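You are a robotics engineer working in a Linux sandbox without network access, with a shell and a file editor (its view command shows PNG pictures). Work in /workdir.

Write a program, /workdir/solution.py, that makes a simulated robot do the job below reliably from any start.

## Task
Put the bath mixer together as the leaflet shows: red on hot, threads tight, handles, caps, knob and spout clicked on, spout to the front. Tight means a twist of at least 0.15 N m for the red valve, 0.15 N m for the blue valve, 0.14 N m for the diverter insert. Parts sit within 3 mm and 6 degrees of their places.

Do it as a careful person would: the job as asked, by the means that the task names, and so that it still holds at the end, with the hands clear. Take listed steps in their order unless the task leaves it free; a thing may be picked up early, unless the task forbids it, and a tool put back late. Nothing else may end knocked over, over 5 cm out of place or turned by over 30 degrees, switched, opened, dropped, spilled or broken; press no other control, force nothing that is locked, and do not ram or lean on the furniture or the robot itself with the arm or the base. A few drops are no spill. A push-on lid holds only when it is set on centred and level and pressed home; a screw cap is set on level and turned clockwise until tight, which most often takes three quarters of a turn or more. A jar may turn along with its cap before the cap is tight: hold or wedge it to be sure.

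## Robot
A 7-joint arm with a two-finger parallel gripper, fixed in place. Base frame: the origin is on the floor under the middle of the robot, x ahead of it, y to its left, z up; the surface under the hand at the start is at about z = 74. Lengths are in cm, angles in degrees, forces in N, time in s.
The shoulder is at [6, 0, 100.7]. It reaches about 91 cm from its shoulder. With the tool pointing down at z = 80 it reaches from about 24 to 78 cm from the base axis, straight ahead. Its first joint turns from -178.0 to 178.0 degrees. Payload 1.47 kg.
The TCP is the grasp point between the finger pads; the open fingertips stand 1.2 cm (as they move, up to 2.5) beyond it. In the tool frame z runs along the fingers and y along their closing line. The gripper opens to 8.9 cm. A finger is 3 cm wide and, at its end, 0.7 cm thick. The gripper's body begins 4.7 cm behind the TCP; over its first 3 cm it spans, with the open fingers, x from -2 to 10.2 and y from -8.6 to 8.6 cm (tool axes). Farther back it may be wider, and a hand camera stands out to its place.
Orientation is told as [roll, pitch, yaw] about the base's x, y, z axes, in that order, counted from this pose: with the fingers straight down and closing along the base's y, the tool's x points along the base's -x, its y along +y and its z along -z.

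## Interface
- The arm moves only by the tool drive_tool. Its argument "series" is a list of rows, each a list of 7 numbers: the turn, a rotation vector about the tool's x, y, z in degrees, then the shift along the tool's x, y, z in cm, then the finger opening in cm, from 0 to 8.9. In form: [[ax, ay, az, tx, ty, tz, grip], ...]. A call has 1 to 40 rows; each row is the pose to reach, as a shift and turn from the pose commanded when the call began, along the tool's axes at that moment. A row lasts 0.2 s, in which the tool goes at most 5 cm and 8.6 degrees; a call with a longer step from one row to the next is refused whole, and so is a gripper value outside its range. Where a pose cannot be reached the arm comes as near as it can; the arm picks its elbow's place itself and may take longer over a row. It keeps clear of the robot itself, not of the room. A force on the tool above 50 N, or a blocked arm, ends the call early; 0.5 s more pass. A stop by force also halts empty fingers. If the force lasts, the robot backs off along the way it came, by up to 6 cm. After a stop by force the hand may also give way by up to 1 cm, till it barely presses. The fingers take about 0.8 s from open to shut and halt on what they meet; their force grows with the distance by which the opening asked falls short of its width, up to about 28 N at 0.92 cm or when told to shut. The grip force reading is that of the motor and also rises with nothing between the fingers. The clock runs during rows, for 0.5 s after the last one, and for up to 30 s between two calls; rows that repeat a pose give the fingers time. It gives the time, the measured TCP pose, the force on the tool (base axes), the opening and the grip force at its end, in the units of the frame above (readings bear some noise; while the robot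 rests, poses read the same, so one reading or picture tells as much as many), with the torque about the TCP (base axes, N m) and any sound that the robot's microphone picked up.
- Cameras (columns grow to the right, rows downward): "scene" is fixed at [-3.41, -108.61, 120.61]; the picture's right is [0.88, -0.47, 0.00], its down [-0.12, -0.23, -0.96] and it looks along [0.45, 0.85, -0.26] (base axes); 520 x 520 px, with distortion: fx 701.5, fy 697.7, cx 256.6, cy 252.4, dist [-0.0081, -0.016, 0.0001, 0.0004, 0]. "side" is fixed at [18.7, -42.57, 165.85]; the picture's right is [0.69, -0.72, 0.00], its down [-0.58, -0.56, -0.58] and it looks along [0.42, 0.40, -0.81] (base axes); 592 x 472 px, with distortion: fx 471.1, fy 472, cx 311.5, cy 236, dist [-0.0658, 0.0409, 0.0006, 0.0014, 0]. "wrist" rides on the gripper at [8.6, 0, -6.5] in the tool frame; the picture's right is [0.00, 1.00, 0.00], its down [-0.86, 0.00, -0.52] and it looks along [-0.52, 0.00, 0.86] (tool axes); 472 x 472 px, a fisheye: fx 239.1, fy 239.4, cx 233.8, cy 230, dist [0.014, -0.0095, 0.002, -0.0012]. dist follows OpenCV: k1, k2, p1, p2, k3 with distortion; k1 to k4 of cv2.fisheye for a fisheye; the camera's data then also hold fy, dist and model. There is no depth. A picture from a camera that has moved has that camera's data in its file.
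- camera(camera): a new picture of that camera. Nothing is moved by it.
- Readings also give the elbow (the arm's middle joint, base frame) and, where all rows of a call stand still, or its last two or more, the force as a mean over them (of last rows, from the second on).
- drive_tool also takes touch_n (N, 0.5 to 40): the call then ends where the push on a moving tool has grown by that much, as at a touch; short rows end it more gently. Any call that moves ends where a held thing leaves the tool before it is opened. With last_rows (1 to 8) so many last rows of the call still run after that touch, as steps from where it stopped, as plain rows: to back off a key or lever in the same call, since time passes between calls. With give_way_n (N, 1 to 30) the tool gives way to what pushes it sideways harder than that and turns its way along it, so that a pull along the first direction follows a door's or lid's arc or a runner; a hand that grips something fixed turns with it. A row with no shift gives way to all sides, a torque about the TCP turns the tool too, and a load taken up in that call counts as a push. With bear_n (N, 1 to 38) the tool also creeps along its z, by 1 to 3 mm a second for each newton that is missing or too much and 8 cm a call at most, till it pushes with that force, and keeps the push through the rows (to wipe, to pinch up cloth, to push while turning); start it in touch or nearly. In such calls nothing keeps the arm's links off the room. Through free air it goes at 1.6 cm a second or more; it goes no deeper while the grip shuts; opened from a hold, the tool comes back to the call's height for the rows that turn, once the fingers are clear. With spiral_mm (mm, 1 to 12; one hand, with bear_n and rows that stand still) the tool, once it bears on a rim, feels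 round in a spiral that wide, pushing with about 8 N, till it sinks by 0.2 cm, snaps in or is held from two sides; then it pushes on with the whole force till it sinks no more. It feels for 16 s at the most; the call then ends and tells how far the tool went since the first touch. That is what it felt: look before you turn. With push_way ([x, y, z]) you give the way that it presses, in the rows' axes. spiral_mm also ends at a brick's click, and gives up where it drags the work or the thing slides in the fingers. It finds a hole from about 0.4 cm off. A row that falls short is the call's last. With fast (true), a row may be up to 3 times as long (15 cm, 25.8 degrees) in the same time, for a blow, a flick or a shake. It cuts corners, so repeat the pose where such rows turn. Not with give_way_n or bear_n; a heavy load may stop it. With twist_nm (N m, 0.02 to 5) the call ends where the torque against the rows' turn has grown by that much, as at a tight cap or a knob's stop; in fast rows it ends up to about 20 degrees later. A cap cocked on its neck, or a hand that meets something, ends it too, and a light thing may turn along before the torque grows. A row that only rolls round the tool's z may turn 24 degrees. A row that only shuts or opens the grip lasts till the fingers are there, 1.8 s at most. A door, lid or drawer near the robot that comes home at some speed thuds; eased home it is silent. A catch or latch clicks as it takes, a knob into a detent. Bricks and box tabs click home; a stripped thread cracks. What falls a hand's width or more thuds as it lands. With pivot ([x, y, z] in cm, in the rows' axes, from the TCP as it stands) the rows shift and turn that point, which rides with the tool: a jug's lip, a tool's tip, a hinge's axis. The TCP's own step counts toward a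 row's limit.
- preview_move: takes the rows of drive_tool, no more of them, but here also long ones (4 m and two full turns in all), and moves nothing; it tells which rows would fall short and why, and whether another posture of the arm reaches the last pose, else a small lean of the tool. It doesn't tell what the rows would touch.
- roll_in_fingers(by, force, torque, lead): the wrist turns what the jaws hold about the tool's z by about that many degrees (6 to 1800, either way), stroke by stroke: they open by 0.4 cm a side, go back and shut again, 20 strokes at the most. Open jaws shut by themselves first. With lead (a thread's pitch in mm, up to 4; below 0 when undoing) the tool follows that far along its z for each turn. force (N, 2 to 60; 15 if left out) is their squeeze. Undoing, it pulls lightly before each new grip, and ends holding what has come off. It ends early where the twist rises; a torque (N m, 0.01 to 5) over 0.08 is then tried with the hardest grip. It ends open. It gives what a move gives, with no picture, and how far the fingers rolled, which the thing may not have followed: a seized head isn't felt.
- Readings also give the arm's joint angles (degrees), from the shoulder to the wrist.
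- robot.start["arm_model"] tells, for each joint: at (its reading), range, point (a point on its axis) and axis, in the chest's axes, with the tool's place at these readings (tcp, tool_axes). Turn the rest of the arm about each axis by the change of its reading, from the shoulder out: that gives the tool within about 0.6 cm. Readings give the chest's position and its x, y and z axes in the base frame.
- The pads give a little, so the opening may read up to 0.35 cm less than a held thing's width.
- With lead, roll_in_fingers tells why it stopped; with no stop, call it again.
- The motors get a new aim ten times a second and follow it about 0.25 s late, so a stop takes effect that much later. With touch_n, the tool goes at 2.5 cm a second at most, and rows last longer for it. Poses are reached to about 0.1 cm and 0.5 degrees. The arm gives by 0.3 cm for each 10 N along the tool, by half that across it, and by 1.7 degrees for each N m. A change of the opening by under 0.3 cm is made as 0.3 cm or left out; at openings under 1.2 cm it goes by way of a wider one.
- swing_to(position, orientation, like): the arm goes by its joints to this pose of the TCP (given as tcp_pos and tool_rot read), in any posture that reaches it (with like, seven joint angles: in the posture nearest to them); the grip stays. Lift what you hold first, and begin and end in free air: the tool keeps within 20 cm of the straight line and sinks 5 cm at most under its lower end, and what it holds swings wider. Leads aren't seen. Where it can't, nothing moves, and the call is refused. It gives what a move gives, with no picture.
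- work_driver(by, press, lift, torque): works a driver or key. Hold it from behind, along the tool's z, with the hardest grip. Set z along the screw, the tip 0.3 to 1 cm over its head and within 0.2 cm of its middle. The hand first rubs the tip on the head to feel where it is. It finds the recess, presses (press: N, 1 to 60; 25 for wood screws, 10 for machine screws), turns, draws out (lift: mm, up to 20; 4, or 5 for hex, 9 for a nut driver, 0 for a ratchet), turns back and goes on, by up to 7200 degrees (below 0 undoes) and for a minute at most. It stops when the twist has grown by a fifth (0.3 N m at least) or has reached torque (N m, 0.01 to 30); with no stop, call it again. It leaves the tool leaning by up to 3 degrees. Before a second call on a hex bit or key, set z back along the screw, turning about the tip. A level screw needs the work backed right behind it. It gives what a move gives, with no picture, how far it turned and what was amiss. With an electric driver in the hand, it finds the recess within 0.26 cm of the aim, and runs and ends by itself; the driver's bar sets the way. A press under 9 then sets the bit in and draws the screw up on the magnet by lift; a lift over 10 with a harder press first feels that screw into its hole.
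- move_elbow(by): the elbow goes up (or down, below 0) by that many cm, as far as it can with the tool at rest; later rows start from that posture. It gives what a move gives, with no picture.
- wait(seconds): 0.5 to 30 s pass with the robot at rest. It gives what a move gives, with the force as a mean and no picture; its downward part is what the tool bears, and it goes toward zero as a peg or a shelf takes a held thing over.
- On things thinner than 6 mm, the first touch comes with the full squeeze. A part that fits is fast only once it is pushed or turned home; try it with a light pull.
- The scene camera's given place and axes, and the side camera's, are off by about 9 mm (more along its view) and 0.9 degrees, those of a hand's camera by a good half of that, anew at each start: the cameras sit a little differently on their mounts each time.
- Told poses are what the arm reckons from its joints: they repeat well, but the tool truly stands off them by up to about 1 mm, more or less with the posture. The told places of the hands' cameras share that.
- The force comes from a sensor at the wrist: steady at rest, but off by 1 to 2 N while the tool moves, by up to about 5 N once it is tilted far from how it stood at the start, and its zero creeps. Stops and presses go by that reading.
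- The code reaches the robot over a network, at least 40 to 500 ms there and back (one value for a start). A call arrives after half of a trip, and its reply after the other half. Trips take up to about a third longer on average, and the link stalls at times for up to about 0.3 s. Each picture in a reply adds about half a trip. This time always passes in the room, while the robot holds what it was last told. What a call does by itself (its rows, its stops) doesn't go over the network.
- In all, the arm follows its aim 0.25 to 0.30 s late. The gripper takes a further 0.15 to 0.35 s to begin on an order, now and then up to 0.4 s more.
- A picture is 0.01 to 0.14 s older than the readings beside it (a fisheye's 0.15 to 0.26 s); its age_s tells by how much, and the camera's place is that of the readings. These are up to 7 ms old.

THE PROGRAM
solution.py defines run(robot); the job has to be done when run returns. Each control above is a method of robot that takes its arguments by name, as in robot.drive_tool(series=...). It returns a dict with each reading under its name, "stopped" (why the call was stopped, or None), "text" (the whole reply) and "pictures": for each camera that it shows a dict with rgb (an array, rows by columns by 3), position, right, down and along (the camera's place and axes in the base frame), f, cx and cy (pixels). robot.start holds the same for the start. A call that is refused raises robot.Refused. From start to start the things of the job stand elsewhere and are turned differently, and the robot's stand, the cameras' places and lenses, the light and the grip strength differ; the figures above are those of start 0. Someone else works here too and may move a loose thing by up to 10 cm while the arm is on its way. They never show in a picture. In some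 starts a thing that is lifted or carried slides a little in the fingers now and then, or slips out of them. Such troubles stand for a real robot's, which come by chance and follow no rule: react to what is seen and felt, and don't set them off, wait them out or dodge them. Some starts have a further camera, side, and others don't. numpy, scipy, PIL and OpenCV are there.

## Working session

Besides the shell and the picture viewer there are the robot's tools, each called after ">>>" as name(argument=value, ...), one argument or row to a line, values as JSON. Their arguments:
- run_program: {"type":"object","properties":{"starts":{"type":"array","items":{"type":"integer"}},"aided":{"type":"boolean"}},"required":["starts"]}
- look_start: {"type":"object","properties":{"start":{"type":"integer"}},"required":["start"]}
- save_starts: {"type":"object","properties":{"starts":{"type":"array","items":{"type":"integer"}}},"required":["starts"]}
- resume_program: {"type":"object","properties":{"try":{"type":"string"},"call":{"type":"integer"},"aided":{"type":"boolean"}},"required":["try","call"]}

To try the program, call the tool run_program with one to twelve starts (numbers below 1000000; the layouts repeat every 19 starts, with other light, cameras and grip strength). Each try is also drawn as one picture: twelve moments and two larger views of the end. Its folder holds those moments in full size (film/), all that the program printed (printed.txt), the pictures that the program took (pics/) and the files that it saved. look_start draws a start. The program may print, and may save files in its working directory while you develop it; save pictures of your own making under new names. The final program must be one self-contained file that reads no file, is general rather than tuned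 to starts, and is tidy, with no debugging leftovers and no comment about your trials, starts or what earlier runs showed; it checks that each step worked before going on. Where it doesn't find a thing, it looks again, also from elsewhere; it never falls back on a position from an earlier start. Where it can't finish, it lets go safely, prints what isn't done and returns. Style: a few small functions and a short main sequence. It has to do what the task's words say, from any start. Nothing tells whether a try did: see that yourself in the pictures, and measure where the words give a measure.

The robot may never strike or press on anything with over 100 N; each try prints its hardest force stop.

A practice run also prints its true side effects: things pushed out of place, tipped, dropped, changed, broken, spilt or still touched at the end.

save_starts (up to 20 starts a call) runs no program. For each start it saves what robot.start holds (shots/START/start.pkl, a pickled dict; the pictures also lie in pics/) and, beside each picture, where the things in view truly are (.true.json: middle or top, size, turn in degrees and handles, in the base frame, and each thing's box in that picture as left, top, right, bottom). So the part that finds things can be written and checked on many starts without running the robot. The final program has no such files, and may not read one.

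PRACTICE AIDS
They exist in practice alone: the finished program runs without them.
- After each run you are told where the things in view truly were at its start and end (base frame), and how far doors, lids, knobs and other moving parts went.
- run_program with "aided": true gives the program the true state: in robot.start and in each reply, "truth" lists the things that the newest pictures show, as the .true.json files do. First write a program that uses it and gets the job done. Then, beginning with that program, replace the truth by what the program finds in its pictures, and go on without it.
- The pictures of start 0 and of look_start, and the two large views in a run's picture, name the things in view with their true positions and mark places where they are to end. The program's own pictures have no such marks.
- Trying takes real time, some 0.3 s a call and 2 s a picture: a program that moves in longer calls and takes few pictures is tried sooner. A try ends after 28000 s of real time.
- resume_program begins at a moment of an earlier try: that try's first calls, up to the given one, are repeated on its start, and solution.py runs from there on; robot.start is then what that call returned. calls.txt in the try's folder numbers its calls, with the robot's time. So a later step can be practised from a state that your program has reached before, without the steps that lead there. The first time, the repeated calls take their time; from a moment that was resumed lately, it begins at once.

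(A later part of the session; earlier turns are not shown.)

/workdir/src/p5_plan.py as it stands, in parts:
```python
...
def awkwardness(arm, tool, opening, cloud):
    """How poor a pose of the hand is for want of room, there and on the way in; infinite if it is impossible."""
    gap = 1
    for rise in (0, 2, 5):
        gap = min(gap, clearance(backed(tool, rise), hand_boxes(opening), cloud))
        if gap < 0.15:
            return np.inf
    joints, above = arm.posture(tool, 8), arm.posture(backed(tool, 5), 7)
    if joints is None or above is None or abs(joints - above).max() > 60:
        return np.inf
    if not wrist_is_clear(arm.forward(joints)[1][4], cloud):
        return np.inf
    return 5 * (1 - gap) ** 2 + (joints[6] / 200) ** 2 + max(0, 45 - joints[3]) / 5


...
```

```bash
cd /workdir; cat src/p2_see.py src/p3_find.py
```

```text
# ---------------------------------------------------------------- pictures

EXPECTED = np.eye(7, 6)
EXPECTED[[RED, BLUE], [BLUE, RED]] = -2
ZERO, UNIT = 128, 64            # how layers are kept in bytes


def ramp(values, low, high):
    return np.clip((values - low) / (high - low), 0, 1)


def blur(image, sigma):
    return cv2.GaussianBlur(image, (0, 0), sigma)


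def colour_layers(image):
    """How well each pixel fits each colour; the table has been scaled to (1, 1, 1)."""
    hue, saturation, value = cv2.split(cv2.cvtColor(image, cv2.COLOR_RGB2HSV))
    saturation = saturation * value / (value + 0.1)
    grey, around = ramp(saturation, .4, .25), cv2.morphologyEx(blur(value, 1), cv2.MORPH_OPEN, np.ones((45, 45)))

    def near(middle, width):
        return ramp(abs(wrap(hue - middle)), width + 8, width)

    return [near(0, 12) * ramp(saturation, .25, .45), near(220, 25) * ramp(saturation, .25, .45),
            near(42, 14) * ramp(saturation, .5, .7), near(34, 12) * ramp(saturation, .25, .4),
            ramp(value, 1.4, 1.8) * grey, ramp(value / (around + 0.1), 1.2, 1.8) * grey]


def edge_layers(image):
    """The direction of the edge at each pixel, as a vector of twice its angle whose length saturates."""
    image = blur(np.log(image + 0.3), 0.6)
    du, dv = (cv2.Sobel(image, -1, *order, scale=1 / 8) for order in ((1, 0), (0, 1)))
    energy = (du * du + dv * dv).sum(2)
    damping = np.sqrt(energy + 1e-6) * (np.sqrt(blur(energy, 2)) + 0.05) * 1.3
    return [(dv * dv - du * du).sum(2) / damping, -2 * (du * dv).sum(2) / damping]


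class View:
    """A wrist picture with its camera, turned into layers of evidence for colours and edges."""

    def __init__(self, picture, tool, opening):
        self.picture, self.tool, self.opening = picture, tool, opening
        self.told = frame(picture['position'], np.array([picture[k] for k in ('right', 'down', 'along')]).T)
        self.pose = self.told
        self.scale = np.array([picture['f'], picture['fy']], np.float32)
        self.centre = np.array([picture['cx'], picture['cy']], np.float32)

    def stretch(self, angle):
        square = angle * angle
        k = [float(k) for k in self.picture['dist']]
        return 1 + square * (k[0] + square * (k[1] + square * (k[2] + square * k[3])))

    def pixels(self, points):
        local = np.float32(points - self.pose[:3, 3]) @ np.float32(self.pose[:3, :3])
        radius = np.hypot(local[..., 0], local[..., 1]) + np.float32(1e-9)
        angle = np.arctan2(radius, local[..., 2])
        return local[..., :2] * (angle * self.stretch(angle) / radius)[..., None] * self.scale + self.centre

    def rays(self, pixels):
        """Directions in the camera's own axes."""
        flat = (pixels - self.centre) / self.scale
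        angle = bent = np.linalg.norm(flat, axis=-1, keepdims=True)
        for _ in range(5):
            angle = bent / self.stretch(angle)
        return np.concatenate([unit(flat) * np.sin(angle), np.cos(angle)], -1)

    def develop(self, mount):
        """Applies the camera's true mounting and works out the layers."""
        self.pose = self.told @ mount
        rgb = self.picture['rgb'].astype(np.float32)
        self.grid = self.rays(np.dstack(np.indices(rgb.shape[:2])[::-1])[2::4, 2::4] - 0.5)
        self.depth = self.clear = self.depth_of(hand_boxes(self.opening)[:9], self.tool) * (self.grid[..., 2] > 0.54)
        down = -(self.grid @ self.pose[2, :3])
        table = rgb[2::4, 2::4][(self.clear > 99) & (down > min(.7, down.max() - .2))]
        table = table[np.ptp(table, axis=1) < 0.25 * table.max(1)]
        image = rgb / np.median(table[table.sum(1) <= np.percentile(table.sum(1), 70)], axis=0) / 1.05
        self.sharp = cv2.convertScaleAbs(cv2.merge(colour_layers(image) + edge_layers(image)), alpha=UNIT, beta=ZERO)
        self.soft = blur(self.sharp, 2)
        return self

    def depth_of(self, boxes, pose):
        """For every fourth pixel, how far the camera sees before one of the boxes is in the way, over the table."""
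        inside = np.linalg.inv(pose) @ self.pose
        crossings = (boxes[:, :, None, None] - inside[:3, 3]) / (self.grid @ inside[:3, :3].T + 1e-9)
        enter, leave = crossings.min(1).max(-1), crossings.max(1).min(-1)
        hit = (enter < leave) & (enter > 0) & (self.pose[2, 3] + enter * (self.grid @ self.pose[2, :3]) > TABLE)
        return cv2.erode(np.where(hit, enter, 999).min(0).astype(np.float32), np.ones((3, 3)))

    def cells(self, points):
        cell = np.floor((self.pixels(points) + 0.5) / 4).astype(np.int16)
        inside = ((cell >= 0) & (cell < self.clear.shape[::-1])).all(-1)
        return cell[..., 1] * inside, cell[..., 0] * inside

    def distance(self, points):
        return np.linalg.norm(points - self.pose[:3, 3].astype(points.dtype), axis=-1)

    def shade(self, known):
        """Notes what the known things hide. Nothing counts against the leaflet or the floor, which mislead."""
        depth, cloud = np.full_like(self.clear, 999), cloud_of(known)
        np.minimum.at(depth, self.cells(cloud), self.distance(cloud) + 1.5)
        self.depth = np.minimum(self.clear, cv2.morphologyEx(depth, cv2.MORPH_OPEN, np.ones((3, 3))))
        self.depth *= self.depth_of(OFF_TABLE, np.eye(4)) == 999
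        if 'leaflet' in known:
            self.depth *= self.depth_of(STAND, known['leaflet'] @ spun(27, Y)) == 999

    def sees(self, points):
        return self.distance(points) < self.depth[self.cells(points)]

    def sample(self, layers, points, beyond=0):
        return cv2.remap(layers, self.pixels(points), None, cv2.INTER_LINEAR, borderValue=[beyond] * 4)


def decoded(layers):
    return (layers.astype(np.float32) - ZERO) / UNIT


def calibrate(views):
    """How the camera sits on its mount: the correction under which rays to matched features meet."""
    sift = cv2.SIFT_create(contrastThreshold=0.01)
    features = [sift.detectAndCompute(cv2.cvtColor(v.picture['rgb'], cv2.COLOR_RGB2GRAY), None) for v in views]
    spots = [cv2.KeyPoint_convert(keys) - 0.25 for keys, _ in features]
    pairs = []
    for i, j in itertools.combinations(range(len(views)), 2):
        for best, second in cv2.BFMatcher().knnMatch(features[i][1], features[j][1], k=2):
            a, b = spots[i][best.queryIdx], spots[j][best.trainIdx]
            if best.distance < 0.7 * second.distance and np.linalg.norm(a - b) > 5:
                pairs.append((i, j, a, b))
    first, second, a, b = map(np.array, zip(*pairs))
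    a, b, told = views[0].rays(a), views[0].rays(b), np.array([v.told for v in views])

    def misses(x):
        poses = told @ frame(x[:3], turn(x[3:]))
        one, two = np.einsum('nij,nj->ni', poses[first, :3, :3], a), np.einsum('nij,nj->ni', poses[second, :3, :3], b)
        base = unit(poses[second, :3, 3] - poses[first, :3, 3])
        across = np.cross(base, one), np.cross(base, two)
        return (across[0] * two).sum(1) / np.linalg.norm(np.hstack(across), axis=1) * views[0].scale[0]

    x = np.zeros(6)
    for scale in (5, 2, 1, .3):
        x = least_squares(misses, x, loss='cauchy', f_scale=scale).x
    if DEBUG: print(len(a), (abs(misses(x)) < .5).sum(), x.round(2))
    return frame(x[:3], turn(x[3:]))


def template(view, shape, pose, count):
    """Points of the shape that the view should show, and for each the weight of every layer."""
    eye = placed(np.linalg.inv(pose), view.pose[:3, 3])
    sight = unit(eye - shape.facets.mean(1))
    facing = (sight * shape.normals).sum(1)
    mirrored = (2 * facing[:, None] * shape.normals - sight) @ pose[2, :3]
    shows = (facing > 0) & (shape.colours != DARK) & ((shape.colours != CHROME) | (mirrored > 0))
    left, right = facing[shape.sides.T] > 0
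    drawn = ((left != right) | (left & shape.sharp)) * (0.25 + shows[shape.sides].any(1))
    start, along = shape.edges[:, 0], shape.edges[:, 1] - shape.edges[:, 0]
    edge, share = draw_lots(drawn * np.linalg.norm(np.cross(along, unit(start - eye)), axis=1), 2 * count)
    on_edges = start[edge] + share[:, None] * along[edge]
    step = view.pixels(placed(pose, on_edges + 0.1 * unit(along[edge]))) - view.pixels(placed(pose, on_edges))
    angle = 2 * np.arctan2(step[:, 1], step[:, 0])
    facet, _ = draw_lots(np.maximum(facing, 0) * (shows + 1e-3) * (1 + (shape.colours <= BLUE)) * shape.areas, count)
    points, weights = np.vstack([on_edges, shape.spots(facet)]), np.zeros((3 * count, 8), np.float32)
    bare = ~shape.hides(points, eye, facing > 0)
    weights[:-count, 6:] = np.stack([np.cos(angle), np.sin(angle)], 1) / (1 + bare[:-count].sum())
    weights[-count:, :6] = EXPECTED[shape.colours[facet]] * 0.5 / (1 + bare[-count:].sum())
    seen = bare & view.sees(placed(pose, points))
    return points[seen], weights[seen], seen.sum() / (1 + bare.sum())


def scorer(views, shape, pose, count):
    """A function that rates poses near the given one, from about 0 (nothing there) to about 1 (a perfect match)."""
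    middle = placed(pose, shape.middle)
    near = sorted(views, key=lambda v: v.distance(middle) + 99 * (not v.sees(middle + Z)))[:5]
    parts = [(v, min(1, 25 / v.distance(middle)) ** 2, *template(v, shape, pose, count)) for v in near]
    total = 0.2 + sum(worth * share for _, worth, _, _, share in parts)

    def rate(poses, soft=False):
        score = np.zeros(len(poses))
        for view, worth, points, weights, share in parts:
            if share:
                spots = points @ poses[:, :3, :3].transpose(0, 2, 1) + poses[:, None, :3, 3]
                values = decoded(view.sample(view.soft if soft else view.sharp, spots, ZERO))
                score += worth * values.reshape(len(poses), -1) @ weights.ravel()
        return score / total
    return rate


def nudged(pose, axes, steps):
    """The pose shifted along and turned about the axes by each row of (x, y, z, turn vector)."""
    moves = np.tile(np.eye(4), (len(steps), 1, 1))
    moves[:, :3, :3], moves[:, :3, 3] = turn(steps[:, 3:]), steps[:, :3]
    return axes @ moves @ np.linalg.inv(axes) @ pose


def fit(views, shape, pose, freedom, rough=False, axes=None):
    """Improves a pose within about the freedom (x, y, z, turn vector). Returns its score and the pose."""
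    rate = scorer(views, shape, pose, 25 if rough else 80)
    axes = frame(placed(pose, shape.middle)) if axes is None else axes
    chance, free = np.random.default_rng(0), np.count_nonzero(freedom)
    best = np.zeros((1, 6))
    for spread in np.geomspace(1, 0.2 if rough else 0.06, free + (0 if rough else 4)):
        steps = np.vstack([best, np.resize(best, (25 * free, 6)) + spread * chance.normal(0, freedom, (25 * free, 6))])
        scores = rate(nudged(pose, axes, steps), rough)
        best = steps[np.argsort(-scores)[:4]]
    return scores.max(), nudged(pose, axes, best)[0]


# ---------------------------------------------------------------- finding things

SPACE = np.stack(np.meshgrid(np.arange(23, 95, .5), np.arange(-66, 66, .5), np.arange(.5, 13, .5) + TABLE,
                             indexing='ij'), -1).astype(np.float32)
FLOOR = SPACE[:, :, 0] - .5 * Z
HOLDER_SEAT = frame((3.8, 0, 1))
LOOSE = np.array([.4, .4, .4, 7, 7, 7])


def cloud_of(known):
    return np.vstack([np.zeros((0, 3))] + [placed(pose, SHAPES[name].cloud) for name, pose in known.items()])


def cell_of(points):
    return np.clip(np.round((points - SPACE[0, 0, 0]) * 2).astype(int), 0, np.array(SPACE.shape[:3]) - 1)


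def agreement(views, colour, points):
    """How well the views agree on a colour (for chrome: on edges and lights) at the points."""
    total, worth, flat = 0, 0.1, points.reshape(len(points), -1, 3)
    for view in views:
        layer = decoded(view.soft[..., colour])
        if colour == CHROME:
            edges = np.linalg.norm(decoded(view.sharp[..., 6:]), axis=-1)
            layer = blur(edges, 1) * (1 - decoded(view.soft[..., WOOD])) + layer / 3
        weight = view.sees(flat) * np.minimum(1, 25 / view.distance(flat)) ** 3
        total, worth = total + weight * np.sqrt(abs(view.sample(layer, flat))), worth + weight
    return ((total / worth) ** 2).reshape(points.shape[:-1])


def peaks(strength, count):
    index = np.flatnonzero((strength == maximum_filter(strength, 7)) & (strength > 0.01))
    return np.unravel_index(index[np.argsort(-strength.ravel()[index])[:count]], strength.shape)


def hints(views, colour, height, radius, count, cloud):
    """Free places on the table over which something of the colour shows."""
    free = np.ones(FLOOR.shape[:2], np.uint8)
    free[tuple(cell_of(cloud[cloud[:, 2] < TABLE + 3.5]).T[:2])] = 0
    strength = agreement(views, colour, FLOOR + height * Z) * cv2.erode(free, np.ones((3, 3)))
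    return FLOOR[peaks(blur(strength, radius * 2), count)]


def resting(shape, spot, rotation):
    """The pose of a shape that is turned so and rests on the spot."""
    middle, lowest = placed(rotation, shape.middle), placed(rotation, shape.cloud)[:, 2].min()
    return shifted(rotation, spot - [middle[0], middle[1], lowest])


def rest_poses(thing, spot, tilts):
    """The ways in which a thing can rest on the spot at these tilts."""
    step = 12 if thing.colour == WOOD else 30
    return [resting(thing.shape, spot, spun(yaw) @ spun(tilt, Y))
            for tilt in tilts for yaw in range(0, 360 if tilt % 180 else max(thing.repeat, 1), step)]


def best_of(fits, count):
    """The best (score, pose) pairs, leaving out near copies."""
    kept = []
    for score, pose in sorted(fits, key=lambda found: -found[0]):
        copies = (apart(pose, other) < 0.8 and pose[:3, 2] @ other[:3, 2] > .9 for _, other in kept)
        if len(kept) < count and not any(copies):
            kept.append((score, pose))
    return kept


def search(views, shape, starts, reach, freedom):
    """The best fits within reach of the given poses; a freedom in z lets them leave their level."""
    grid, freedom = np.arange(-reach, reach + 0.1, max(0.4, reach / 20)), np.array(freedom)
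    steps, fits = np.array([(x, y, z, 0, 0, 0) for x in grid for y in grid for z in (grid if freedom[2] else [0])]), []
    for start in starts:
        poses = nudged(start, np.eye(4), steps)
        scores = scorer(views, shape, start, 25)(poses, soft=True)
        fits.append((scores.max(), poses[scores.argmax()]))
    fits = [fit(views, shape, pose, freedom, rough=True) for _, pose in best_of(fits, 20 if freedom[2] else 10)]
    return [fit(views, shape, pose, freedom / 2.5) for _, pose in best_of(fits, 8 if freedom[2] else 5)]


def likeliest(shape, fits, cloud):
    """The best (score, pose), given that things tend to lie low but sink neither into the table nor into each other."""
    tree, rated = cKDTree(cloud), []
    for score, pose in fits:
        points = placed(pose, shape.cloud[::7])
        lowest = points[:, 2].min()
        inside = tree.query(points[points[:, 2] > lowest + .45], distance_upper_bound=.4)[0] < .4
        aloft = np.interp(lowest - TABLE, [1, 2.2, 3.2, 4], [0, .1, .15, .35])
        rated.append((score - inside.mean() - aloft - np.mean(points[:, 2] < TABLE - .3), pose))
    return max(rated, key=lambda found: found[0], default=(0, None))


def other_rests(views, thing, pose, tilts, cloud, doubt=0):
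    """Fits at these tilts on whatever lies under the pose, their scores lessened by the doubt."""
    x, y, z = placed(pose, thing.shape.middle)
    ground = cloud[(np.linalg.norm(cloud[:, :2] - [x, y], axis=1) < .5) & (cloud[:, 2] < z), 2].max(initial=TABLE)
    fits = search(views, thing.shape, rest_poses(thing, np.array([x, y, ground]), tilts), .8, [.4, .4, 0, 0, 0, 8])
    return [(score - doubt, pose) for score, pose in fits]


def find_mixer(views, known):
    spots = hints(views, WOOD, 2.2, 4, 3, cloud_of(known))
    starts = [resting(SHAPES['mixer'], spot, spun(yaw)) for spot in spots for yaw in range(-30, 31, 6)]
    return search(views, SHAPES['mixer'], starts, 10, [.5, .5, 0, 0, 0, 3])


def find_leaflet(views):
    """The leaflet stands at the back of the table and faces the robot."""
    starts = [frame((82, 0, TABLE)) @ spun(yaw) for yaw in range(-25, 26, 5)]
    return search(views, SHAPES['leaflet'], starts, 20, [.5, .5, 0, 0, 0, 3])


def find_spout(views, known):
    """The spout stands in its holder, or else has toppled near it."""
    if 'spout holder' not in known:
        return []
    holder, shape = known['spout holder'], SHAPES['spout']
    found = search(views, shape, [holder @ spun(yaw) @ HOLDER_SEAT for yaw in (0, 180)], .4, [.5, .5, 0, 0, 0, 3])
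    if likeliest(shape, found, cloud_of(known))[0] < 0.5:
        found += hunt(views, THINGS['spout'], CHROME, known, placed(holder, 4 * Z))
    return found


def find_resting(views, thing, known):
    """Fits for a thing that rests on the table, wherever its colour shows."""
    shape, cloud, size = thing.shape, cloud_of(known), np.ptp(thing.shape.cloud, axis=0)
    spots = hints(views, thing.colour, 1.2 if thing.tilts[0] else size[2] * .7, min(size[:2]) / 3,
                  10 if thing.colour == CHROME else 5, cloud)
    starts = [pose for spot in spots for pose in rest_poses(thing, spot, thing.tilts[:1])]
    freedom = [.5, .5, 0, 0, 0, 8 * (len(starts) > len(spots))]
    found = search(views, shape, starts, 4 if thing.colour == WOOD else 1.6, freedom)
    if found and thing.tilts[1:]:
        score, best = likeliest(shape, found, cloud)
        for pose in [best] if score > 0.6 else [pose for _, pose in found]:
            found += other_rests(views, thing, pose, thing.tilts[1:], cloud, 0.05)
    return found


def find(views, name, known):
    """Looks for a thing among those already known. Returns (score, pose)."""
    if name == 'mixer':
        found = find_mixer(views, known)
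    elif name == 'leaflet':
        found = find_leaflet(views)
    elif name == 'spout':
        found = find_spout(views, known)
    else:
        found = find_resting(views, THINGS[name], known)
    return likeliest(SHAPES[name], found, cloud_of(known))


def presence(views, colour, known, box):
    """For the cells in a box of the space, how much speaks for something new of the colour; low cells are likelier."""
    volume, taken = np.zeros((2, *SPACE.shape[:3]), np.float32)
    volume[box] = agreement(views, colour, SPACE[box])
    taken[tuple(cell_of(cloud_of(known)).T)] = 1
    return volume * (1 - maximum_filter(taken, (5, 5, 1))) * (1 - (SPACE[..., 2] - TABLE) / 30)


def orientations(repeat):
    tilts, yaws = np.degrees(np.arccos(np.linspace(1, -1, 160))), np.arange(160) * 137.5
    spins = range(0, repeat or 1, 18)
    return np.array([spun(yaw) @ spun(tilt, Y) @ spun(spin) for tilt, yaw in zip(tilts, yaws) for spin in spins])


def hunt(views, thing, colour, known, spot):
    """The best fits for a thing near the spot, however it is turned, led by one of its colours."""
    shape = thing.shape
    volume = presence(views, colour, known, tuple(map(slice, cell_of(spot - 15), cell_of(spot + 15))))
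    facets, _ = draw_lots(shape.areas * (shape.colours == colour), 40)
    marks = shape.spots(facets) - 0.5 * shape.normals[facets]
    anchor = marks[np.argmin(np.linalg.norm(marks - shape.middle, axis=1))]
    near = np.linalg.norm(SPACE - spot, axis=-1) < np.ptp(shape.cloud, axis=0).max() / 2 + 1
    anchors, starts = SPACE[near][np.argsort(-volume[near])[:900:3]], []
    for rotation in orientations(thing.repeat):
        points = anchors[:, None] + placed(rotation, marks - anchor)
        scores = (volume[tuple(cell_of(points).T)].T * (points[..., 2] > TABLE)).mean(1)
        starts.append((scores.max(), shifted(rotation, anchors[scores.argmax()] - placed(rotation, anchor))))
    return search(views, shape, [pose for _, pose in sorted(starts, key=lambda s: -s[0])[:200]], 0.8, LOOSE)


def suspects(views, name, known):
    """The best (score, pose) pairs for a thing in any pose. Upside down, it may show nothing but chrome."""
    thing, fits = THINGS[name], []
    for colour in {thing.colour, CHROME} if 180 in thing.tilts else {thing.colour}:
        volume = gaussian_filter(presence(views, colour, known, np.s_[:]), 2)
        fits += [likeliest(thing.shape, hunt(views, thing, colour, known, spot), cloud_of(known))
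                 for spot in SPACE[peaks(volume, 6 if colour == CHROME else 3)]]
    return best_of([found for found in fits if found[0] > 0.1], 3)


def in_fixtures(views, thing, fixtures):
    """For each of the poses in which a fixture would hold a thing, the best fit however the thing is turned in it."""
    return [max(search(views, thing.shape, [fixture @ spun(yaw) for yaw in range(0, thing.repeat or 1, 10)], 0,
                       [.2, .2, 0, 0, 0, 6 * (thing.repeat > 0)]), key=lambda found: found[0]) for fixture in fixtures]


def examine(views, name, pose, known, fixtures):
    """The best (score, pose) near a pose, from close views. Resting, or sitting in a fixture, wins if about as good."""
    thing, shape, cloud, middle = THINGS[name], SHAPES[name], cloud_of(known), placed(pose, SHAPES[name].middle)
    fits = hunt(views, thing, thing.colour, known, middle) + [fit(views, shape, pose, LOOSE / 2)]
    score, free = likeliest(shape, fits, cloud)
    fits = [(score - 0.06, fit(views, shape, free, LOOSE / 5)[1])]
    if name != 'spout':
        fits.append(likeliest(shape, other_rests(views, thing, free, thing.tilts, cloud), cloud))
    fits += [fit(views, shape, held, [.1, .1, .15, 0, 0, 2]) for _, held in
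             in_fixtures(views, thing, [fixture for fixture in fixtures if apart(fixture, pose) < 2])]
    if DEBUG: [DEBUG.found(name, *f, tag='  option') for f in fits]
    return max(fits, key=lambda found: found[0])


def hot_side(views, mixer):
    """1 if the red label is on the mixer's +y side and the blue one on the other, else -1."""
    face = np.array([[(-5, y, z) for y in np.arange(-11, 11.1, .25)] for z in np.arange(.6, 1.7, .25)])
    facing = [view for view in views if placed(np.linalg.inv(mixer), view.pose[:3, 3])[0] < -8]
    red, blue = (agreement(facing, colour, placed(mixer, face)) for colour in (RED, BLUE))
    if DEBUG: DEBUG.say('hot', len(facing), [round(float(c[face[..., 1] * s > 0].mean()), 3) for c in (red, blue) for s in (1, -1)])
    return 1 if ((red - blue) * np.sign(face[..., 1])).sum() >= 0 else -1


def find_all(views, known, before, names=THINGS):
    """Adds to the known things those that are still where they were before, then all others that the views show."""
    known = dict(known)
    for name, pose in before.items():
        if name not in known and fit(views, SHAPES[name], pose, [.1, .1, 0, 0, 0, 0])[0] > 0.4:
            known[name] = pose
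    for name in names:
        if name not in known:
            score, pose = find(views, name, known)
            if DEBUG: DEBUG.found(name, score, pose)
            if score > 0.25:
                known[name] = pose
        if name in ('mixer', 'spout'):
            for view in views:
                view.shade(known)
    return known
```

```bash
cd /workdir; cat src/p4_arm.py
```

```text
# ---------------------------------------------------------------- the arm

LEVEL = np.diag([-1.0, 1.0, -1.0])
GIVE = 0.075                    # of the arm along the tool, for each newton
CAMERA, SIGHT = np.array([8.6, 0, -6.5]), np.array([-.52, 0, .86])


def pointing(yaw, lean=0):
    """A tool that points down with its camera toward the yaw, the fingers leaning toward the camera's side."""
    return spun(yaw) @ spun(-lean, Y) @ spun(180, X)


def outward(position):
    return bearing(position - 6 * X)


class Setback(Exception):
    """A step did not work."""


class NoWay(Setback):
    """The hand cannot get to a place, and has not moved."""


class Arm:
    """The robot's controls, with its latest readings."""

    def __init__(self, robot):
        self.robot, self.model = robot, robot.start['arm_model']
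        self.chest = frame(robot.start['chest position'], np.array(robot.start['chest axes']).T)
        self.asked, self.held, self.snaps = 8.9, 0, 0
        self.note(robot.start)

    def note(self, reply):
        """Takes in a reply, and raises a setback if the held part is gone."""
        rotation = Rotation.from_euler('xyz', reply['tool_rot'], degrees=True).as_matrix() @ LEVEL
        self.pose, self.joints = frame(reply['tcp_pos'], rotation), np.array(reply['joint angles'])
        self.opening, self.force, self.stopped = reply['opening'], np.array(reply['ft_force']), reply['stopped'] or ''
        self.snaps += 'snap' in str(reply.get('heard'))
        if DEBUG: DEBUG.note(reply)
        if self.held and (self.opening < self.held - 0.45 or 'left the tool' in self.stopped):
            self.held = 0
            raise Setback('it slipped out of the fingers')
        return reply

    def forward(self, joints):
        """The tool's pose at these joint angles, with a point and the direction of each joint's axis."""
        pose, points, axes = self.chest, [], []
        turns = turn(np.array(self.model['axis']) * (joints - self.model['at'])[:, None])
        for point, axis, rotation in zip(np.array(self.model['point']), self.model['axis'], turns):
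            points.append(placed(pose, point))
            axes.append(pose[:3, :3] @ axis)
            pose = pose @ frame(point - rotation @ point, rotation)
        return pose @ frame(self.model['tcp'], np.array(self.model['tool_axes']).T), np.array(points), np.array(axes)

    def solve(self, goal, joints):
        """Joint angles near the given ones that reach the goal without swivelling the elbow, or None."""
        for _ in range(20):
            pose, points, axes = self.forward(joints)
            error = np.r_[(goal - pose)[:3, 3] / 30, np.radians(turn_vector(goal[:3, :3] @ pose[:3, :3].T))]
            if np.linalg.norm(error) < 2e-3 or joints[3] < 28:
                break
            slopes = np.vstack([np.cross(axes, pose[:3, 3] - points).T / 30, axes.T]) * [1, 1, 0, 1, 1, 1, 1]
            change = slopes.T @ np.linalg.solve(slopes @ slopes.T + 1e-3 * np.eye(6), error)
            joints = joints + np.clip(np.degrees(change), -20, 20)
        return joints if np.linalg.norm(error) < 0.015 and joints[3] > 34 else None

    def posture(self, goal, spare=3):
        """Joint angles that reach the goal with the elbow up, the wrist unflipped and degrees to spare, or None."""
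        swivel, (low, high) = outward(placed(goal, -25 * Z)), np.array(self.model['range']).T
        for bend in (60, -60):
            joints = self.solve(goal, np.array([swivel, 20, 0, 110, 0, bend, wrap(swivel - bearing(goal[:3, 1]) - 90)]))
            if joints is not None:
                joints[6] = wrap(joints[6])
                if np.r_[joints - low, high - joints, 123 - abs(joints[4]), joints[3] - 29].min() > spare:
                    return joints
        return None

    def swing(self, goal, joints):
        """Goes by the joints, in stages short enough to keep to the way that was checked."""
        count = int(1 + np.max(abs(joints - self.joints) / [90, 60, 90, 60, 70, 70, 200]))
        for stage, angles in enumerate(np.linspace(self.joints, joints, count + 1)[1:], 1):
            pose = goal if stage == count else self.forward(angles)[0]
            told = Rotation.from_matrix(pose[:3, :3] @ LEVEL).as_euler('xyz', degrees=True)
            try:
                self.note(self.robot.swing_to(position=pose[:3, 3].tolist(), orientation=told.tolist(),
                                              like=angles.tolist()))
            except self.robot.Refused:
                count_rows = int(min(37, 3 + abs(angles - self.joints).sum() / 8))
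                way = [self.forward(between)[0] for between in np.linspace(self.joints, angles, count_rows)[1:-1]]
                self.drive([self.step_to(between) for between in [*way, pose, pose]])
            if apart(self.pose, pose) > 1:
                raise Setback('the arm was stopped on its way')

    def step_to(self, goal):
        change = np.linalg.inv(self.pose) @ goal
        return np.r_[turn_vector(change[:3, :3]), change[:3, 3]]

    def drive(self, rows, **options):
        return self.note(self.robot.drive_tool(series=[[*map(float, row), self.asked] for row in rows], **options))

    def go(self, goal, step=3.0, **options):
        """Moves in a straight line. Tells whether the tool got there."""
        move = self.step_to(goal)
        count = int(min(39, 1 + max(np.linalg.norm(move[:3]) / 8, np.linalg.norm(move[3:]) / step)))
        self.drive(np.minimum(np.arange(1, count + 2) / count, 1)[:, None] * move, **options)
        return apart(self.pose, goal) < 0.2

    def rise(self, height):
        self.go(shifted(self.pose, height * Z), step=1.5)

    def feel(self, goal, force=4, step=0.5):
        """Moves gently until it gets there (True) or has been stopped twice at the same place (False)."""
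        for _ in range(5):
            before = self.pose
            if self.go(goal, step, touch_n=force):
                return True
            if apart(self.pose, before) < 0.12:
                break
        return False

    def bear_down(self, force, slant, rocks):
        """Presses on what the tool touches, a share aside, until it has clicked home or been rocked at full force."""
        start, rocked = self.pose, 0
        for _ in range(30):
            if self.snaps:
                force, rocks = min(force, 16), 0
            missing = force - np.linalg.norm(self.force)
            rocked += missing < 1.5
            if rocked > rocks or apart(self.pose, start) > 0.9:
                break
            depth, share = np.clip(missing * GIVE, -0.1, 0.3), slant + 0.1 * (rocked > 0) * heading(60 * rocked)
            astray = self.force * (X + Y) + (self.force[2] + depth / GIVE) * share
            shift = 0.03 * astray - depth * (Z + 0.25 * heading(outward(self.pose[:3, 3])))
            self.drive(np.outer([.33, .66, 1, 1, 1], np.r_[0, 0, 0, shift @ self.pose[:3, :3]]))

    def jaws(self, opening):
        self.asked, self.held = float(np.clip(opening, 0, 8.9)), 0
        self.drive(np.zeros((2, 6)))

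    def view(self):
        return View(self.robot.camera(camera='wrist')['pictures']['wrist'], self.pose, self.opening)
```

```bash
cd /workdir; cat src/p6_job.py
```

```text
# ---------------------------------------------------------------- the job

STEPS = ['red valve', 'blue valve', 'insert', 'red shroud', 'blue shroud', 'red handle', 'blue handle',
         'red cap', 'blue cap', 'ring', 'knob', 'spout']
# Where the hand goes to look: (x, y, yaw, lean) over the table, and (yaw, lean) around a thing.
LOOKOUTS = [(34, -14, -20, 20), (44, -34, 10, 25), (67, -33, -15, 25), (72, -11, 20, 30), (50, 0, -25, 15),
            (72, 11, -20, 30), (66, 33, 15, 25), (44, 34, -10, 25), (34, 14, 20, 20)]
ROUND_MIXER = [(130, -15), (100, 35), (50, 0), (0, 40), (-50, 0), (-100, 35), (-130, -15)]
ROUND_PART = [(120, 0), (40, 15), (-40, 15), (-120, 0)]
PRESS = {'thread': (0, 0), 'loose': (6, 0), 'click': (47, 6)}       # the most force, and how often to rock under it


def settled(name, pose):
    """Whether a part lies in one of the ways in which it rests on level ground."""
    return min(abs(tilt_of(pose) - tilt) for tilt in THINGS[name].tilts) < 0.5


class Scene:
    """What is known about the table, and the ways to learn more."""

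    def __init__(self, arm):
        self.arm, self.known, self.fixed, self.mount, self.hot = arm, {}, ['mixer'], np.eye(4), 1

    def others(self, name):
        return {other: pose for other, pose in self.known.items() if other != name}

    def cloud(self, without=None):
        return cloud_of(self.others(without))

    def beside_seat(self, name):
        """The cloud without a part and without what it sits on."""
        cloud = self.cloud(name)
        return cloud[np.linalg.norm((cloud - self.seat(name)[:3, 3])[:, :2], axis=1) > 2.8]

    def seat(self, name, height=0):
        seat = THINGS[name].seat
        return self.known['mixer'] @ frame(seat[:3, 3] * [1, self.hot, 1] + height * Z, seat[:3, :3])

    def seated(self, name):
        thing, pose, seat = THINGS[name], self.known[name], self.seat(name, THINGS[name].start / 2)
        askew = abs(wrap(bearing(pose[:3, 0]) - bearing(seat[:3, 0]), thing.repeat or 1))
        return apart(pose, seat) < 0.8 and tilt_of(pose) < 7 and askew < 8

    def fixtures(self, name):
        holder = [self.known['spout holder'] @ HOLDER_SEAT] if name == 'spout' and 'spout holder' in self.known else []
        return holder + [self.seat(name, THINGS[name].start / 2)]

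    def look_from(self, goals):
        """Pictures from those of the tool poses that the hand can get to."""
        views, cloud = [], self.cloud()
        self.arm.jaws(8.9)
        for goal in goals:
            if clearance(goal, hand_boxes(8.9), cloud) > 2:
                with suppress(NoWay):
                    travel(self.arm, goal, cloud)
                    self.arm.note(self.arm.robot.wait(seconds=0.5))
                    views.append(self.arm.view())
        return views

    def tour(self):
        order = LOOKOUTS[::-1] if self.arm.pose[1, 3] > 0 else LOOKOUTS
        return self.look_from([frame((x, y, 97)) @ pointing(outward(np.array([x, y, 0])) + yaw, lean)
                               for x, y, yaw, lean in order])

    def look_at(self, point, angles, distance):
        """Pictures of a point from all round, from farther off where there is no room."""
        goals, cloud = [], self.cloud()
        for yaw, lean in angles[::1 if self.arm.joints[6] < 0 else -1]:
            tools = [frame(point) @ pointing(outward(point) + yaw, lean + more) @ frame(-CAMERA - far * SIGHT)
                     for far in distance + np.arange(0, 13, 4) for more in (0, 15, -15)]
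            goals += [tool for tool in tools if clearance(tool, hand_boxes(8.9), cloud) > 2.5
                      and self.arm.posture(tool) is not None][:1]
        return self.look_from(goals)

    def get_bearings(self):
        """Calibrates the camera and finds the mixer and all that lies around it."""
        views = self.tour()
        self.mount = calibrate(views)
        self.known = find_all([view.develop(self.mount) for view in views], {}, {}, ['mixer', 'leaflet'])
        if 'mixer' not in self.known:
            raise Setback('the mixer was not found')
        close = self.look_at(placed(self.known['mixer'], 6 * Z), ROUND_MIXER, 25)
        self.mount = calibrate(views + close)
        views = [view.develop(self.mount) for view in views + close]
        mixer = fit(close, SHAPES['mixer'], self.known['mixer'], [.3, .3, 0, 0, 0, 1])[1]
        if DEBUG: DEBUG.say('mixer', mixer[:3, 3], bearing(mixer[:3, 0]), 'mount', self.mount[:3, 3], turn_vector(self.mount[:3, :3]), len(close))
        self.hot, self.known = hot_side(views, mixer), find_all(views, {'mixer': mixer}, {})

    def inspect(self, name, pose):
        """Looks closely at a part that seems to be at the pose. Returns (score, pose)."""
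        self.known[name] = pose
        views = self.look_at(placed(pose, SHAPES[name].middle), ROUND_PART, 21 if name == 'spout' else 17)
        del self.known[name]
        for view in views:
            view.develop(self.mount).shade(self.known)
        return examine(views, name, pose, self.known, self.fixtures(name)) if views else (0, pose)

    def locate(self, name):
        """Looks the whole table over again and then takes a close look at the likeliest places of a part."""
        views, last = [view.develop(self.mount) for view in self.tour()], self.known.get(name)
        self.known = find_all(views, {fixed: self.known[fixed] for fixed in self.fixed}, self.others(name))
        poses = [pose for pose in (last, self.known.pop(name, None)) if pose is not None]
        guesses = [fit(views, SHAPES[name], pose, LOOSE / 4) for pose in poses]
        for view in views:
            view.shade(self.known)
        guesses += suspects(views, name, self.known) + in_fixtures(views, THINGS[name], self.fixtures(name))
        found = [(0, None)]
        for _, pose in best_of(guesses, 3):
            if DEBUG: DEBUG.found(name, _, pose, 'guess')
            if max(score for score, _ in found) < 0.6:
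                found.append(self.inspect(name, pose))
        self.accept(name, *max(found, key=lambda fitted: fitted[0]))

    def accept(self, name, score, pose):
        if score < 0.35:
            raise Setback('it was not found')
        self.known[name] = pose

    def spot(self, name, slack=0):
        """Corrects a part's pose by a picture from where the hand is, if it is off by more than the slack."""
        view, thing, before = self.arm.view().develop(self.mount), THINGS[name], self.known[name]
        swing = 3 * (thing.repeat > 0 or before[2, 2] ** 2 < 0.9)
        score, pose = fit([view], thing.shape, before, [.25, .25, 0, 0, 0, swing])
        if DEBUG: DEBUG.spotted(name, score, pose, before)
        moved = np.linalg.norm(placed(pose - before, thing.shape.middle))
        if score < 0.25 or moved > 0.8:
            raise Setback('it is not where it was seen')
        if moved > slack:
            self.known[name] = pose


class Job:
    """Takes the parts, brings them to their seats and makes them fast."""

    def __init__(self, robot):
        self.arm = Arm(robot)
        self.scene = Scene(self.arm)
        self.load, self.origin = [], None

    def move(self, goal):
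        travel(self.arm, goal, self.scene.cloud(), self.load if self.arm.held else [])

    def way_on(self, name):
        """The best plan for taking a part straight to its seat."""
        thing, scene = THINGS[name], self.scene
        goals = [(0, scene.seat(name, thing.start) @ spun(angle)) for angle in range(0, 360, thing.repeat or 15)]
        ways = grips(thing, scene.known[name], thing.holds, thing.low)
        return plan(self.arm, thing.shape, ways, goals, scene.cloud(name), scene.beside_seat(name))

    def way_aside(self, name):
        """The best plan for laying a part down again where and how it is easier to take."""
        thing, cloud, pose = THINGS[name], self.scene.cloud(name), self.scene.known[name]
        goals = ways_to_lie(name, pose, roomy_spot(cloud, pose[:3, 3]))
        ways = grips(thing, pose, thing.holds, -99) + grips(thing, pose, thing.grabs, -99, 3)
        way = plan(self.arm, thing.shape, ways, goals, cloud, cloud)
        if way.cost > 9 and name != 'spout':
            way = plan(self.arm, thing.shape, ways + grips(thing, pose, pinches(thing), -99, 5), goals, cloud, cloud)
        return way

    def pick(self, name, way, slack=0):
        """Takes a part, whose width may be off by the slack. Returns its pose in the tool's frame."""
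        arm, known = self.arm, self.scene.known
        known[name] = way.pose
        if DEBUG: DEBUG.plan('plan', way.cost, way.pose @ way.grip, way.opening, way.goal @ way.grip)
        arm.jaws(way.opening)
        self.move(backed(way.pose @ way.grip, 5))
        self.scene.spot(name)
        arm.go(backed(known[name] @ way.grip, 3.5))
        if not arm.feel(known[name] @ way.grip):
            raise Setback('something is in the way of the fingers')
        self.scene.spot(name, 0.4)
        arm.jaws(0)
        if abs(arm.opening - way.hold.width) > 0.4 + slack:
            arm.jaws(way.opening)
            raise Setback('the fingers did not get it')
        arm.held, arm.snaps, self.origin = arm.opening, 0, arm.pose
        shift = np.linalg.inv(arm.pose)[:3, :3] @ (known.pop(name) @ way.grip - arm.pose)[:3, 3]
        carried = shifted(np.linalg.inv(way.grip), shift * [1, 0, 1])
        if DEBUG: DEBUG.hold(name, carried, 'gripped')
        cloud = placed(carried, SHAPES[name].cloud)
        self.load = [(cloud.min(0), cloud.max(0))]
        arm.rise(4)
        return carried

    def seen_in_hand(self, name, carried, hold):
        """How a tube truly hangs in the fingers."""
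        view, pose = self.arm.view().develop(self.scene.mount), self.arm.pose @ carried
        score, pose = fit([view], SHAPES[name], pose, [.15, 0, .3, 0, 3, 3], axes=pose @ hold.pose)
        if DEBUG: DEBUG.spotted(name, score, pose, self.arm.pose @ carried)
        if score < 0.25:
            raise Setback('it has turned in the fingers')
        return np.linalg.inv(self.arm.pose) @ pose

    def let_go(self):
        self.arm.jaws(self.arm.opening + RELEASE)
        self.arm.go(backed(self.arm.pose, 4.5), step=1.5)

    def put_down(self, tool):
        self.move(shifted(tool, 4 * Z))
        self.arm.feel(shifted(tool, -0.8 * Z))
        self.let_go()

    def set_on(self, name, way):
        """Takes a part, fits it into its seat and lets go."""
        arm, thing, carried = self.arm, THINGS[name], self.pick(name, way)
        depth = thing.entry - thing.start
        over = shifted(way.goal, (depth + 1.5) * Z)
        self.move(over @ np.linalg.inv(carried))
        if DEBUG: DEBUG.hold(name, carried, 'above')
        if abs(arm.opening - arm.held) > 0.2:
            raise Setback('it has turned in the fingers')
        if name == 'spout':
            carried = self.seen_in_hand(name, carried, way.hold)
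            arm.go(over @ np.linalg.inv(carried))
        tool = way.goal @ np.linalg.inv(carried)
        missed = arm.feel(shifted(tool, -0.9 * Z))
        if DEBUG: DEBUG.hold(name, carried, 'touched', way.goal)
        if arm.pose[2, 3] > tool[2, 3] + np.clip(depth / 2, 0.25, 0.7):
            arm.drive(np.zeros((3, 6)), bear_n=12, spiral_mm=4, push_way=(-arm.pose[2, :3]).tolist())
            missed = arm.feel(shifted(arm.pose, ((tool - arm.pose)[2, 3] - 0.9) * Z))
            if DEBUG: DEBUG.hold(name, carried, 'spiralled', way.goal)
        if missed or arm.pose[2, 3] > tool[2, 3] + 0.85:
            raise Setback('it would not go on')
        self.let_go()
        self.scene.known[name] = way.goal

    def lay_aside(self, name, way):
        """Moves a part to another place on the table and looks at how it has come to rest."""
        if way.grip is None:
            raise Setback('the hand cannot get at it')
        self.put_down(way.goal @ np.linalg.inv(self.pick(name, way, way.hold.width / 6)))
        self.scene.accept(name, *self.scene.inspect(name, way.goal))

    def effort(self, name, known):
        """The cost of taking a part at all if things stood as given."""
        now, self.scene.known = self.scene.known, known
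        cost = self.way_on(name).cost
        cost = cost if cost < 12 else self.way_aside(name).cost
        self.scene.known = now
        return cost

    def make_room(self, name):
        """Moves a part away from the mixer if the parts that go on before it would hem it in."""
        known = self.scene.known
        later = {**known, **{other: self.scene.seat(other) for other in STEPS[:STEPS.index(name)]}}
        if name in known and apart(known[name], known['mixer']) < 18 and self.effort(name, later) > 12:
            self.lay_aside(name, self.way_aside(name))

    def obstacle(self, name):
        """The loose part that keeps the hand from this one."""
        known = self.scene.known
        loose = [other for other in STEPS if other in known and other not in (name, *self.scene.fixed)]
        near = sorted(loose, key=lambda other: apart(known[other], known[name]))
        return next((other for other in near[:2] if self.effort(name, self.scene.others(other)) < np.inf), name)

    def dislodge(self, name):
        """Pushes a part that the fingers cannot get around into the open, or clears away what hems it in."""
        arm, pose = self.arm, self.scene.known[name]
        push = push_plan(arm, placed(pose, SHAPES[name].cloud[::3]), self.scene.cloud(name))
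        if push is None:
            obstacle = self.obstacle(name)
            return self.lay_aside(obstacle, self.way_aside(obstacle))
        start, shift = push
        if DEBUG: DEBUG.plan('push', 0, start, 0, shifted(start, shift))
        arm.jaws(0)
        self.move(backed(start, 5))
        if not arm.feel(start):
            raise Setback('something is in the way of the fingers')
        arm.feel(shifted(start, shift))
        pose = shifted(pose, (arm.pose - start)[:3, 3] - 0.5 * unit(shift))
        arm.go(backed(shifted(arm.pose, -0.3 * unit(shift)), 5), step=1.5)
        self.scene.accept(name, *self.scene.inspect(name, pose))

    def bring(self, name):
        """Gets a part onto its seat, by way of a better place on the table if need be."""
        known = self.scene.known
        if name not in known:
            raise Setback('it was not found')
        if tilt_of(known[name]) > 1 and abs(tilt_of(known[name]) - THINGS[name].tilts[0]) > 1:
            self.scene.accept(name, *self.scene.inspect(name, known[name]))
        for _ in range(5):
            if self.scene.seated(name):
                return
            way = self.way_on(name)
            direct = way.cost < 26 if name == 'spout' else way.cost < 12 and settled(name, known[name])
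            aside = Plan() if direct else self.way_aside(name)
            if aside.grip is not None:
                self.lay_aside(name, aside)
            elif way.grip is not None:
                return self.set_on(name, way)
            else:
                self.dislodge(name)
        raise Setback('it cannot be taken the right way round')

    def screw(self, name):
        """Rolls a threaded part in from above until the twist has risen to twice what is asked."""
        arm, thing = self.arm, THINGS[name]
        tool = self.scene.seat(name, thing.start + thing.holds[0].pose[2, 3] - .7 + finger_reach(2.6)) @ pointing(0)
        arm.jaws(4.2)
        self.move(shifted(tool, 4 * Z))
        if not arm.feel(tool):
            raise Setback('something is in the way of the fingers')
        for _ in range(4):
            arm.note(arm.robot.roll_in_fingers(by=1800, force=20, torque=0.3, lead=2))
            twist = re.search(r'about (\d+\.\d+) N m', arm.stopped)
            tight = 'torque asked for' in arm.stopped or (twist and float(twist[1]) > 0.2)
            if tight:
                break
        arm.jaws(4.2)
        arm.rise(5)
        if not tight:
            raise Setback('its thread did not come tight')

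    def square(self, name):
        """Turns a part on its seat to the way it should face, by shutting the fingers on it."""
        arm, thing = self.arm, THINGS[name]
        seat, around = self.scene.seat(name, thing.start), self.scene.beside_seat(name)
        way = plan(arm, thing.shape, grips(thing, seat, thing.holds, thing.low), [(0, seat)], around, around)
        if way.grip is not None:
            arm.jaws(way.opening)
            self.move(backed(way.pose @ way.grip, 4))
            if arm.feel(way.pose @ way.grip):
                arm.jaws(0)
                if DEBUG: DEBUG.say('square', arm.opening, arm.force, DEBUG.last['torque'])
            self.let_go()

    def press(self, name):
        """Feels whether a part is at its height, and presses it until it clicks if it is of that kind."""
        arm, thing, cloud = self.arm, THINGS[name], self.scene.cloud(name)
        top = np.array([-2.7 * (name == 'spout'), 0, thing.shape.cloud[:, 2].max() + finger_reach(thing.rim)])
        tools = [frame(placed(self.scene.seat(name), top)) @ pointing(yaw) for yaw in (0, 90, -90, 45, -45)]
        around = cloud[np.linalg.norm((cloud - tools[0][:3, 3])[:, :2], axis=1) > 2.8]
        costs = [awkwardness(arm, tool, thing.rim, around) for tool in tools]
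        force, rocks = PRESS[thing.joint]
        arm.jaws(thing.rim)
        for index in np.argsort(costs)[:np.clip(np.isfinite(costs).sum(), 1, 3)]:
            tool = tools[index]
            self.move(shifted(tool, 2.5 * Z))
            if not arm.feel(shifted(tool, -0.9 * Z)):
                if DEBUG: DEBUG.say('top', round(arm.pose[2, 3] - tool[2, 3], 2), arm.snaps)
                arm.bear_down(force, self.scene.seat(name)[:3, :2] @ -top[:2] / 9.5, rocks)
                if DEBUG: DEBUG.say('press', arm.force, round(arm.pose[2, 3] - tool[2, 3], 2), arm.snaps)
            height = arm.pose[2, 3] - tool[2, 3]
            arm.rise(5.5)
            if DEBUG: DEBUG.true(name)
            if not -0.4 < height < 0.3:
                break
            if arm.snaps or thing.joint != 'click':
                return
        raise Setback('it is not home')

    def fit_part(self, name):
        """One step of the leaflet."""
        if DEBUG: DEBUG.say('=====', name)
        self.bring(name)
        if THINGS[name].joint == 'thread':
            self.screw(name)
        if THINGS[name].repeat:
            self.square(name)
        self.press(name)
        self.scene.known[name] = self.scene.seat(name)
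        self.scene.fixed.append(name)

    def free_hand(self):
        """Lays a held part back where it came from, or failing that right below, and gets the hand up."""
        arm = self.arm
        with suppress(Setback, arm.robot.Refused):
            arm.rise(3)
            if arm.held:
                self.put_down(self.origin)
        with suppress(Setback, arm.robot.Refused):
            if arm.held:
                arm.feel(shifted(arm.pose, -15 * Z))
                self.let_go()
            arm.rise(3)

    @contextmanager
    def guarded(self, subject):
        """Whatever makes the enclosed steps fail, this says so, frees the hand and goes on after them."""
        try:
            yield
        except Exception as reason:
            print(f'{subject}: {reason}')
            if DEBUG: DEBUG.failed(reason)
            self.free_hand()

    def survey(self, tries):
        """Tells whether the mixer could be found."""
        for _ in range(tries):
            with self.guarded('mixer'):
                self.scene.get_bearings()
                return True
        return False

    def persist(self, step, name, tries):
        """Does a step on a part, looking for the part anew after each setback. Tells whether it worked."""
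        for attempt in range(tries):
            with self.guarded(name):
                if attempt:
                    self.scene.locate(name)
                step(name)
                return True
        return False


def run(robot):
    job, left = Job(robot), list(STEPS)
    if DEBUG: DEBUG.job = job
    if job.survey(3):
        for name in left[1:]:
            job.persist(job.make_room, name, 2)
        while left and job.persist(job.fit_part, left[0], 6):
            left.pop(0)
    job.free_hand()
    print('Not done: ' + ', '.join(left) if left else 'The mixer is put together.')
```

```bash
cd /workdir; cp -r src src_bak_presing; python3 - <<'E'
p='src/p5_plan.py'
s=open(p).read()
old="""    return 5 * (1 - gap) ** 2 + (joints[6] / 200) ** 2 + max(0, 45 - joints[3]) / 5
"""
new="""    folded, straight = max(0, 45 - joints[3]), max(0, 15 - min(abs(joints[5]), abs(above[5])))
    return 5 * (1 - gap) ** 2 + (joints[6] / 200) ** 2 + (folded + straight) / 5
"""
assert old in s
s=s.replace(old,new)
open(p,'w').write(s)
E
sed -n 1,60p dev/mock.py; cat dev/fmt.sh; nproc; free -g
```

```text
from ov import *
import ov
f = lambda p: 'y%.0f l%.0f r%.0f' % (wrap(bearing(p[:3, 1]) + 90), np.degrees(np.arcsin(p[2, 0]*.99999)), np.degrees(np.arcsin(p[2, 1]*.99999)))
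class R:
    start=pickle.load(open('/workdir/shots/3/start.pkl','rb'))
    class Refused(Exception): pass
    def wait(**k): pass
class MockArm(Arm):
    width=0
    def note(s,r):
        if r: Arm.note(s,r)
    def swing(s,goal,joints): s.pose,s.joints=goal,joints
    def go(s,goal,step=3,**k):
        for a in np.linspace(0,1,6)[1:]:
            j=s.solve(frame(s.pose[:3,3]*(1-a)+a*goal[:3,3],goal[:3,:3]),s.joints)
            if j is None: print('      unreachable go',goal[:3,3]); break
            s.joints=j
        s.pose=goal; return True
    def jaws(s,o): s.opening=o or s.width; s.held=0
    def drive(s,*a,**k): pass
    def bear_down(s,*f): pass
    def feel(s,goal,**k):
        down=sys._getframe(1).f_code.co_name in('set_on','press'); s.go(shifted(goal,.9*Z*down)); s.snaps=1; return not down
    def view(s): return s.pose
class MockScene(Scene):
    def spot(s,name,slack=0): pass
    def inspect(s,name,pose):
        s.known[name]=pose; th=THINGS[name]; m=placed(pose,th.shape.middle); n=len(s.look_at(m,ROUND_PART,21 if name=='spout' else 17)); del s.known[name]
        if n<3: print('      only',n,'views',name)
        t=tilt_of(pose)
        if name!='spout' and not settled(name,pose) and m[2]<77 and getattr(s,'laid',0):
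            t2=0 if t<40 else min([x for x in th.tilts if 0<x<120]or[0],key=lambda x:abs(x-t)); pose=resting(th.shape,np.array([m[0],m[1],74]),spun(bearing(pose[:3,2]))@spun(t2,Y))
        return 1,pose
class MockJob(Job):
    def __init__(s,known):
        Job.__init__(s,R); s.arm=MockArm(R); s.scene=MockScene(s.arm); s.scene.known=known; s.out=[]; s.home()
    def home(s): s.arm.held=0; s.arm.pose=frame((50,0,100))@pointing(0); s.arm.joints=s.arm.posture(s.arm.pose)
    def pick(s,name,way,slack=0):
        s.scene.laid=1; s.arm.width=way.hold.width; s.out.append(name[:9]+'[%.1f w%.1f %s>%s t%.0f>%.0f]'%(way.cost,way.hold.width,f(way.pose@way.grip),f(way.goal@way.grip),tilt_of(way.pose),tilt_of(way.goal))); return Job.pick(s,name,way)
    def dislodge(s,name):
        p=s.scene.known[name]; s.scene.laid=0; s.out.append('PUSH'); Job.dislodge(s,name); s.out.append(str((s.scene.known[name]-p)[:2,3].round()))
    def seen_in_hand(s,name,c,hold): return c
    def screw(s,name): s.arm.jaws(4.2); s.move(s.scene.seat(name,8)@pointing(0))
def one(job,name,quiet=False,tag=''):
    t=time.time(); job.out=[]; msg=''; job.scene.laid=0
    try: job.fit_part(name)
    except Setback as e: msg='FAIL '+str(e); job.scene.known[name]=job.scene.seat(name); job.home()
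    if msg or len(job.out)>1 or not quiet or time.time()-t>15: print('  ',tag,name,'%.0fs'%(time.time()-t),*job.out,msg,flush=True)
def play(known,quiet=True):
    job=MockJob(known); t=time.time()
    n=len(job.scene.look_at(placed(known['mixer'],6*Z),ROUND_MIXER,25)),len(job.scene.tour())
    if n!=(7,9): print('   views',n)
    for name in STEPS[1:]:
        try: job.make_room(name)
        except Setback as e: print('   room FAIL',name,e)
    if job.out or time.time()-t>25: print('   room %.0fs'%(time.time()-t),*job.out)
    for name in STEPS:
        if name in job.scene.known: one(job,name,quiet)
if __name__=='__main__':
    for s in map(int,sys.argv[2:]): print(s); play(pickle.load(open('W/W%d.pkl'%s,'rb')),quiet=sys.argv[1]=='q')
sed -E 's/[a-z]+ ?[a-z]*\[/ [/g; s/ y-?[0-9]+ l/ l/g; s/>y-?[0-9]+ l/>l/g; s/ r-?0//g' | cut -c1-220
2
               total        used        free      shared  buff/cache   available
Mem:               3           0           2           0           0           3
Swap:              0           0           0
```

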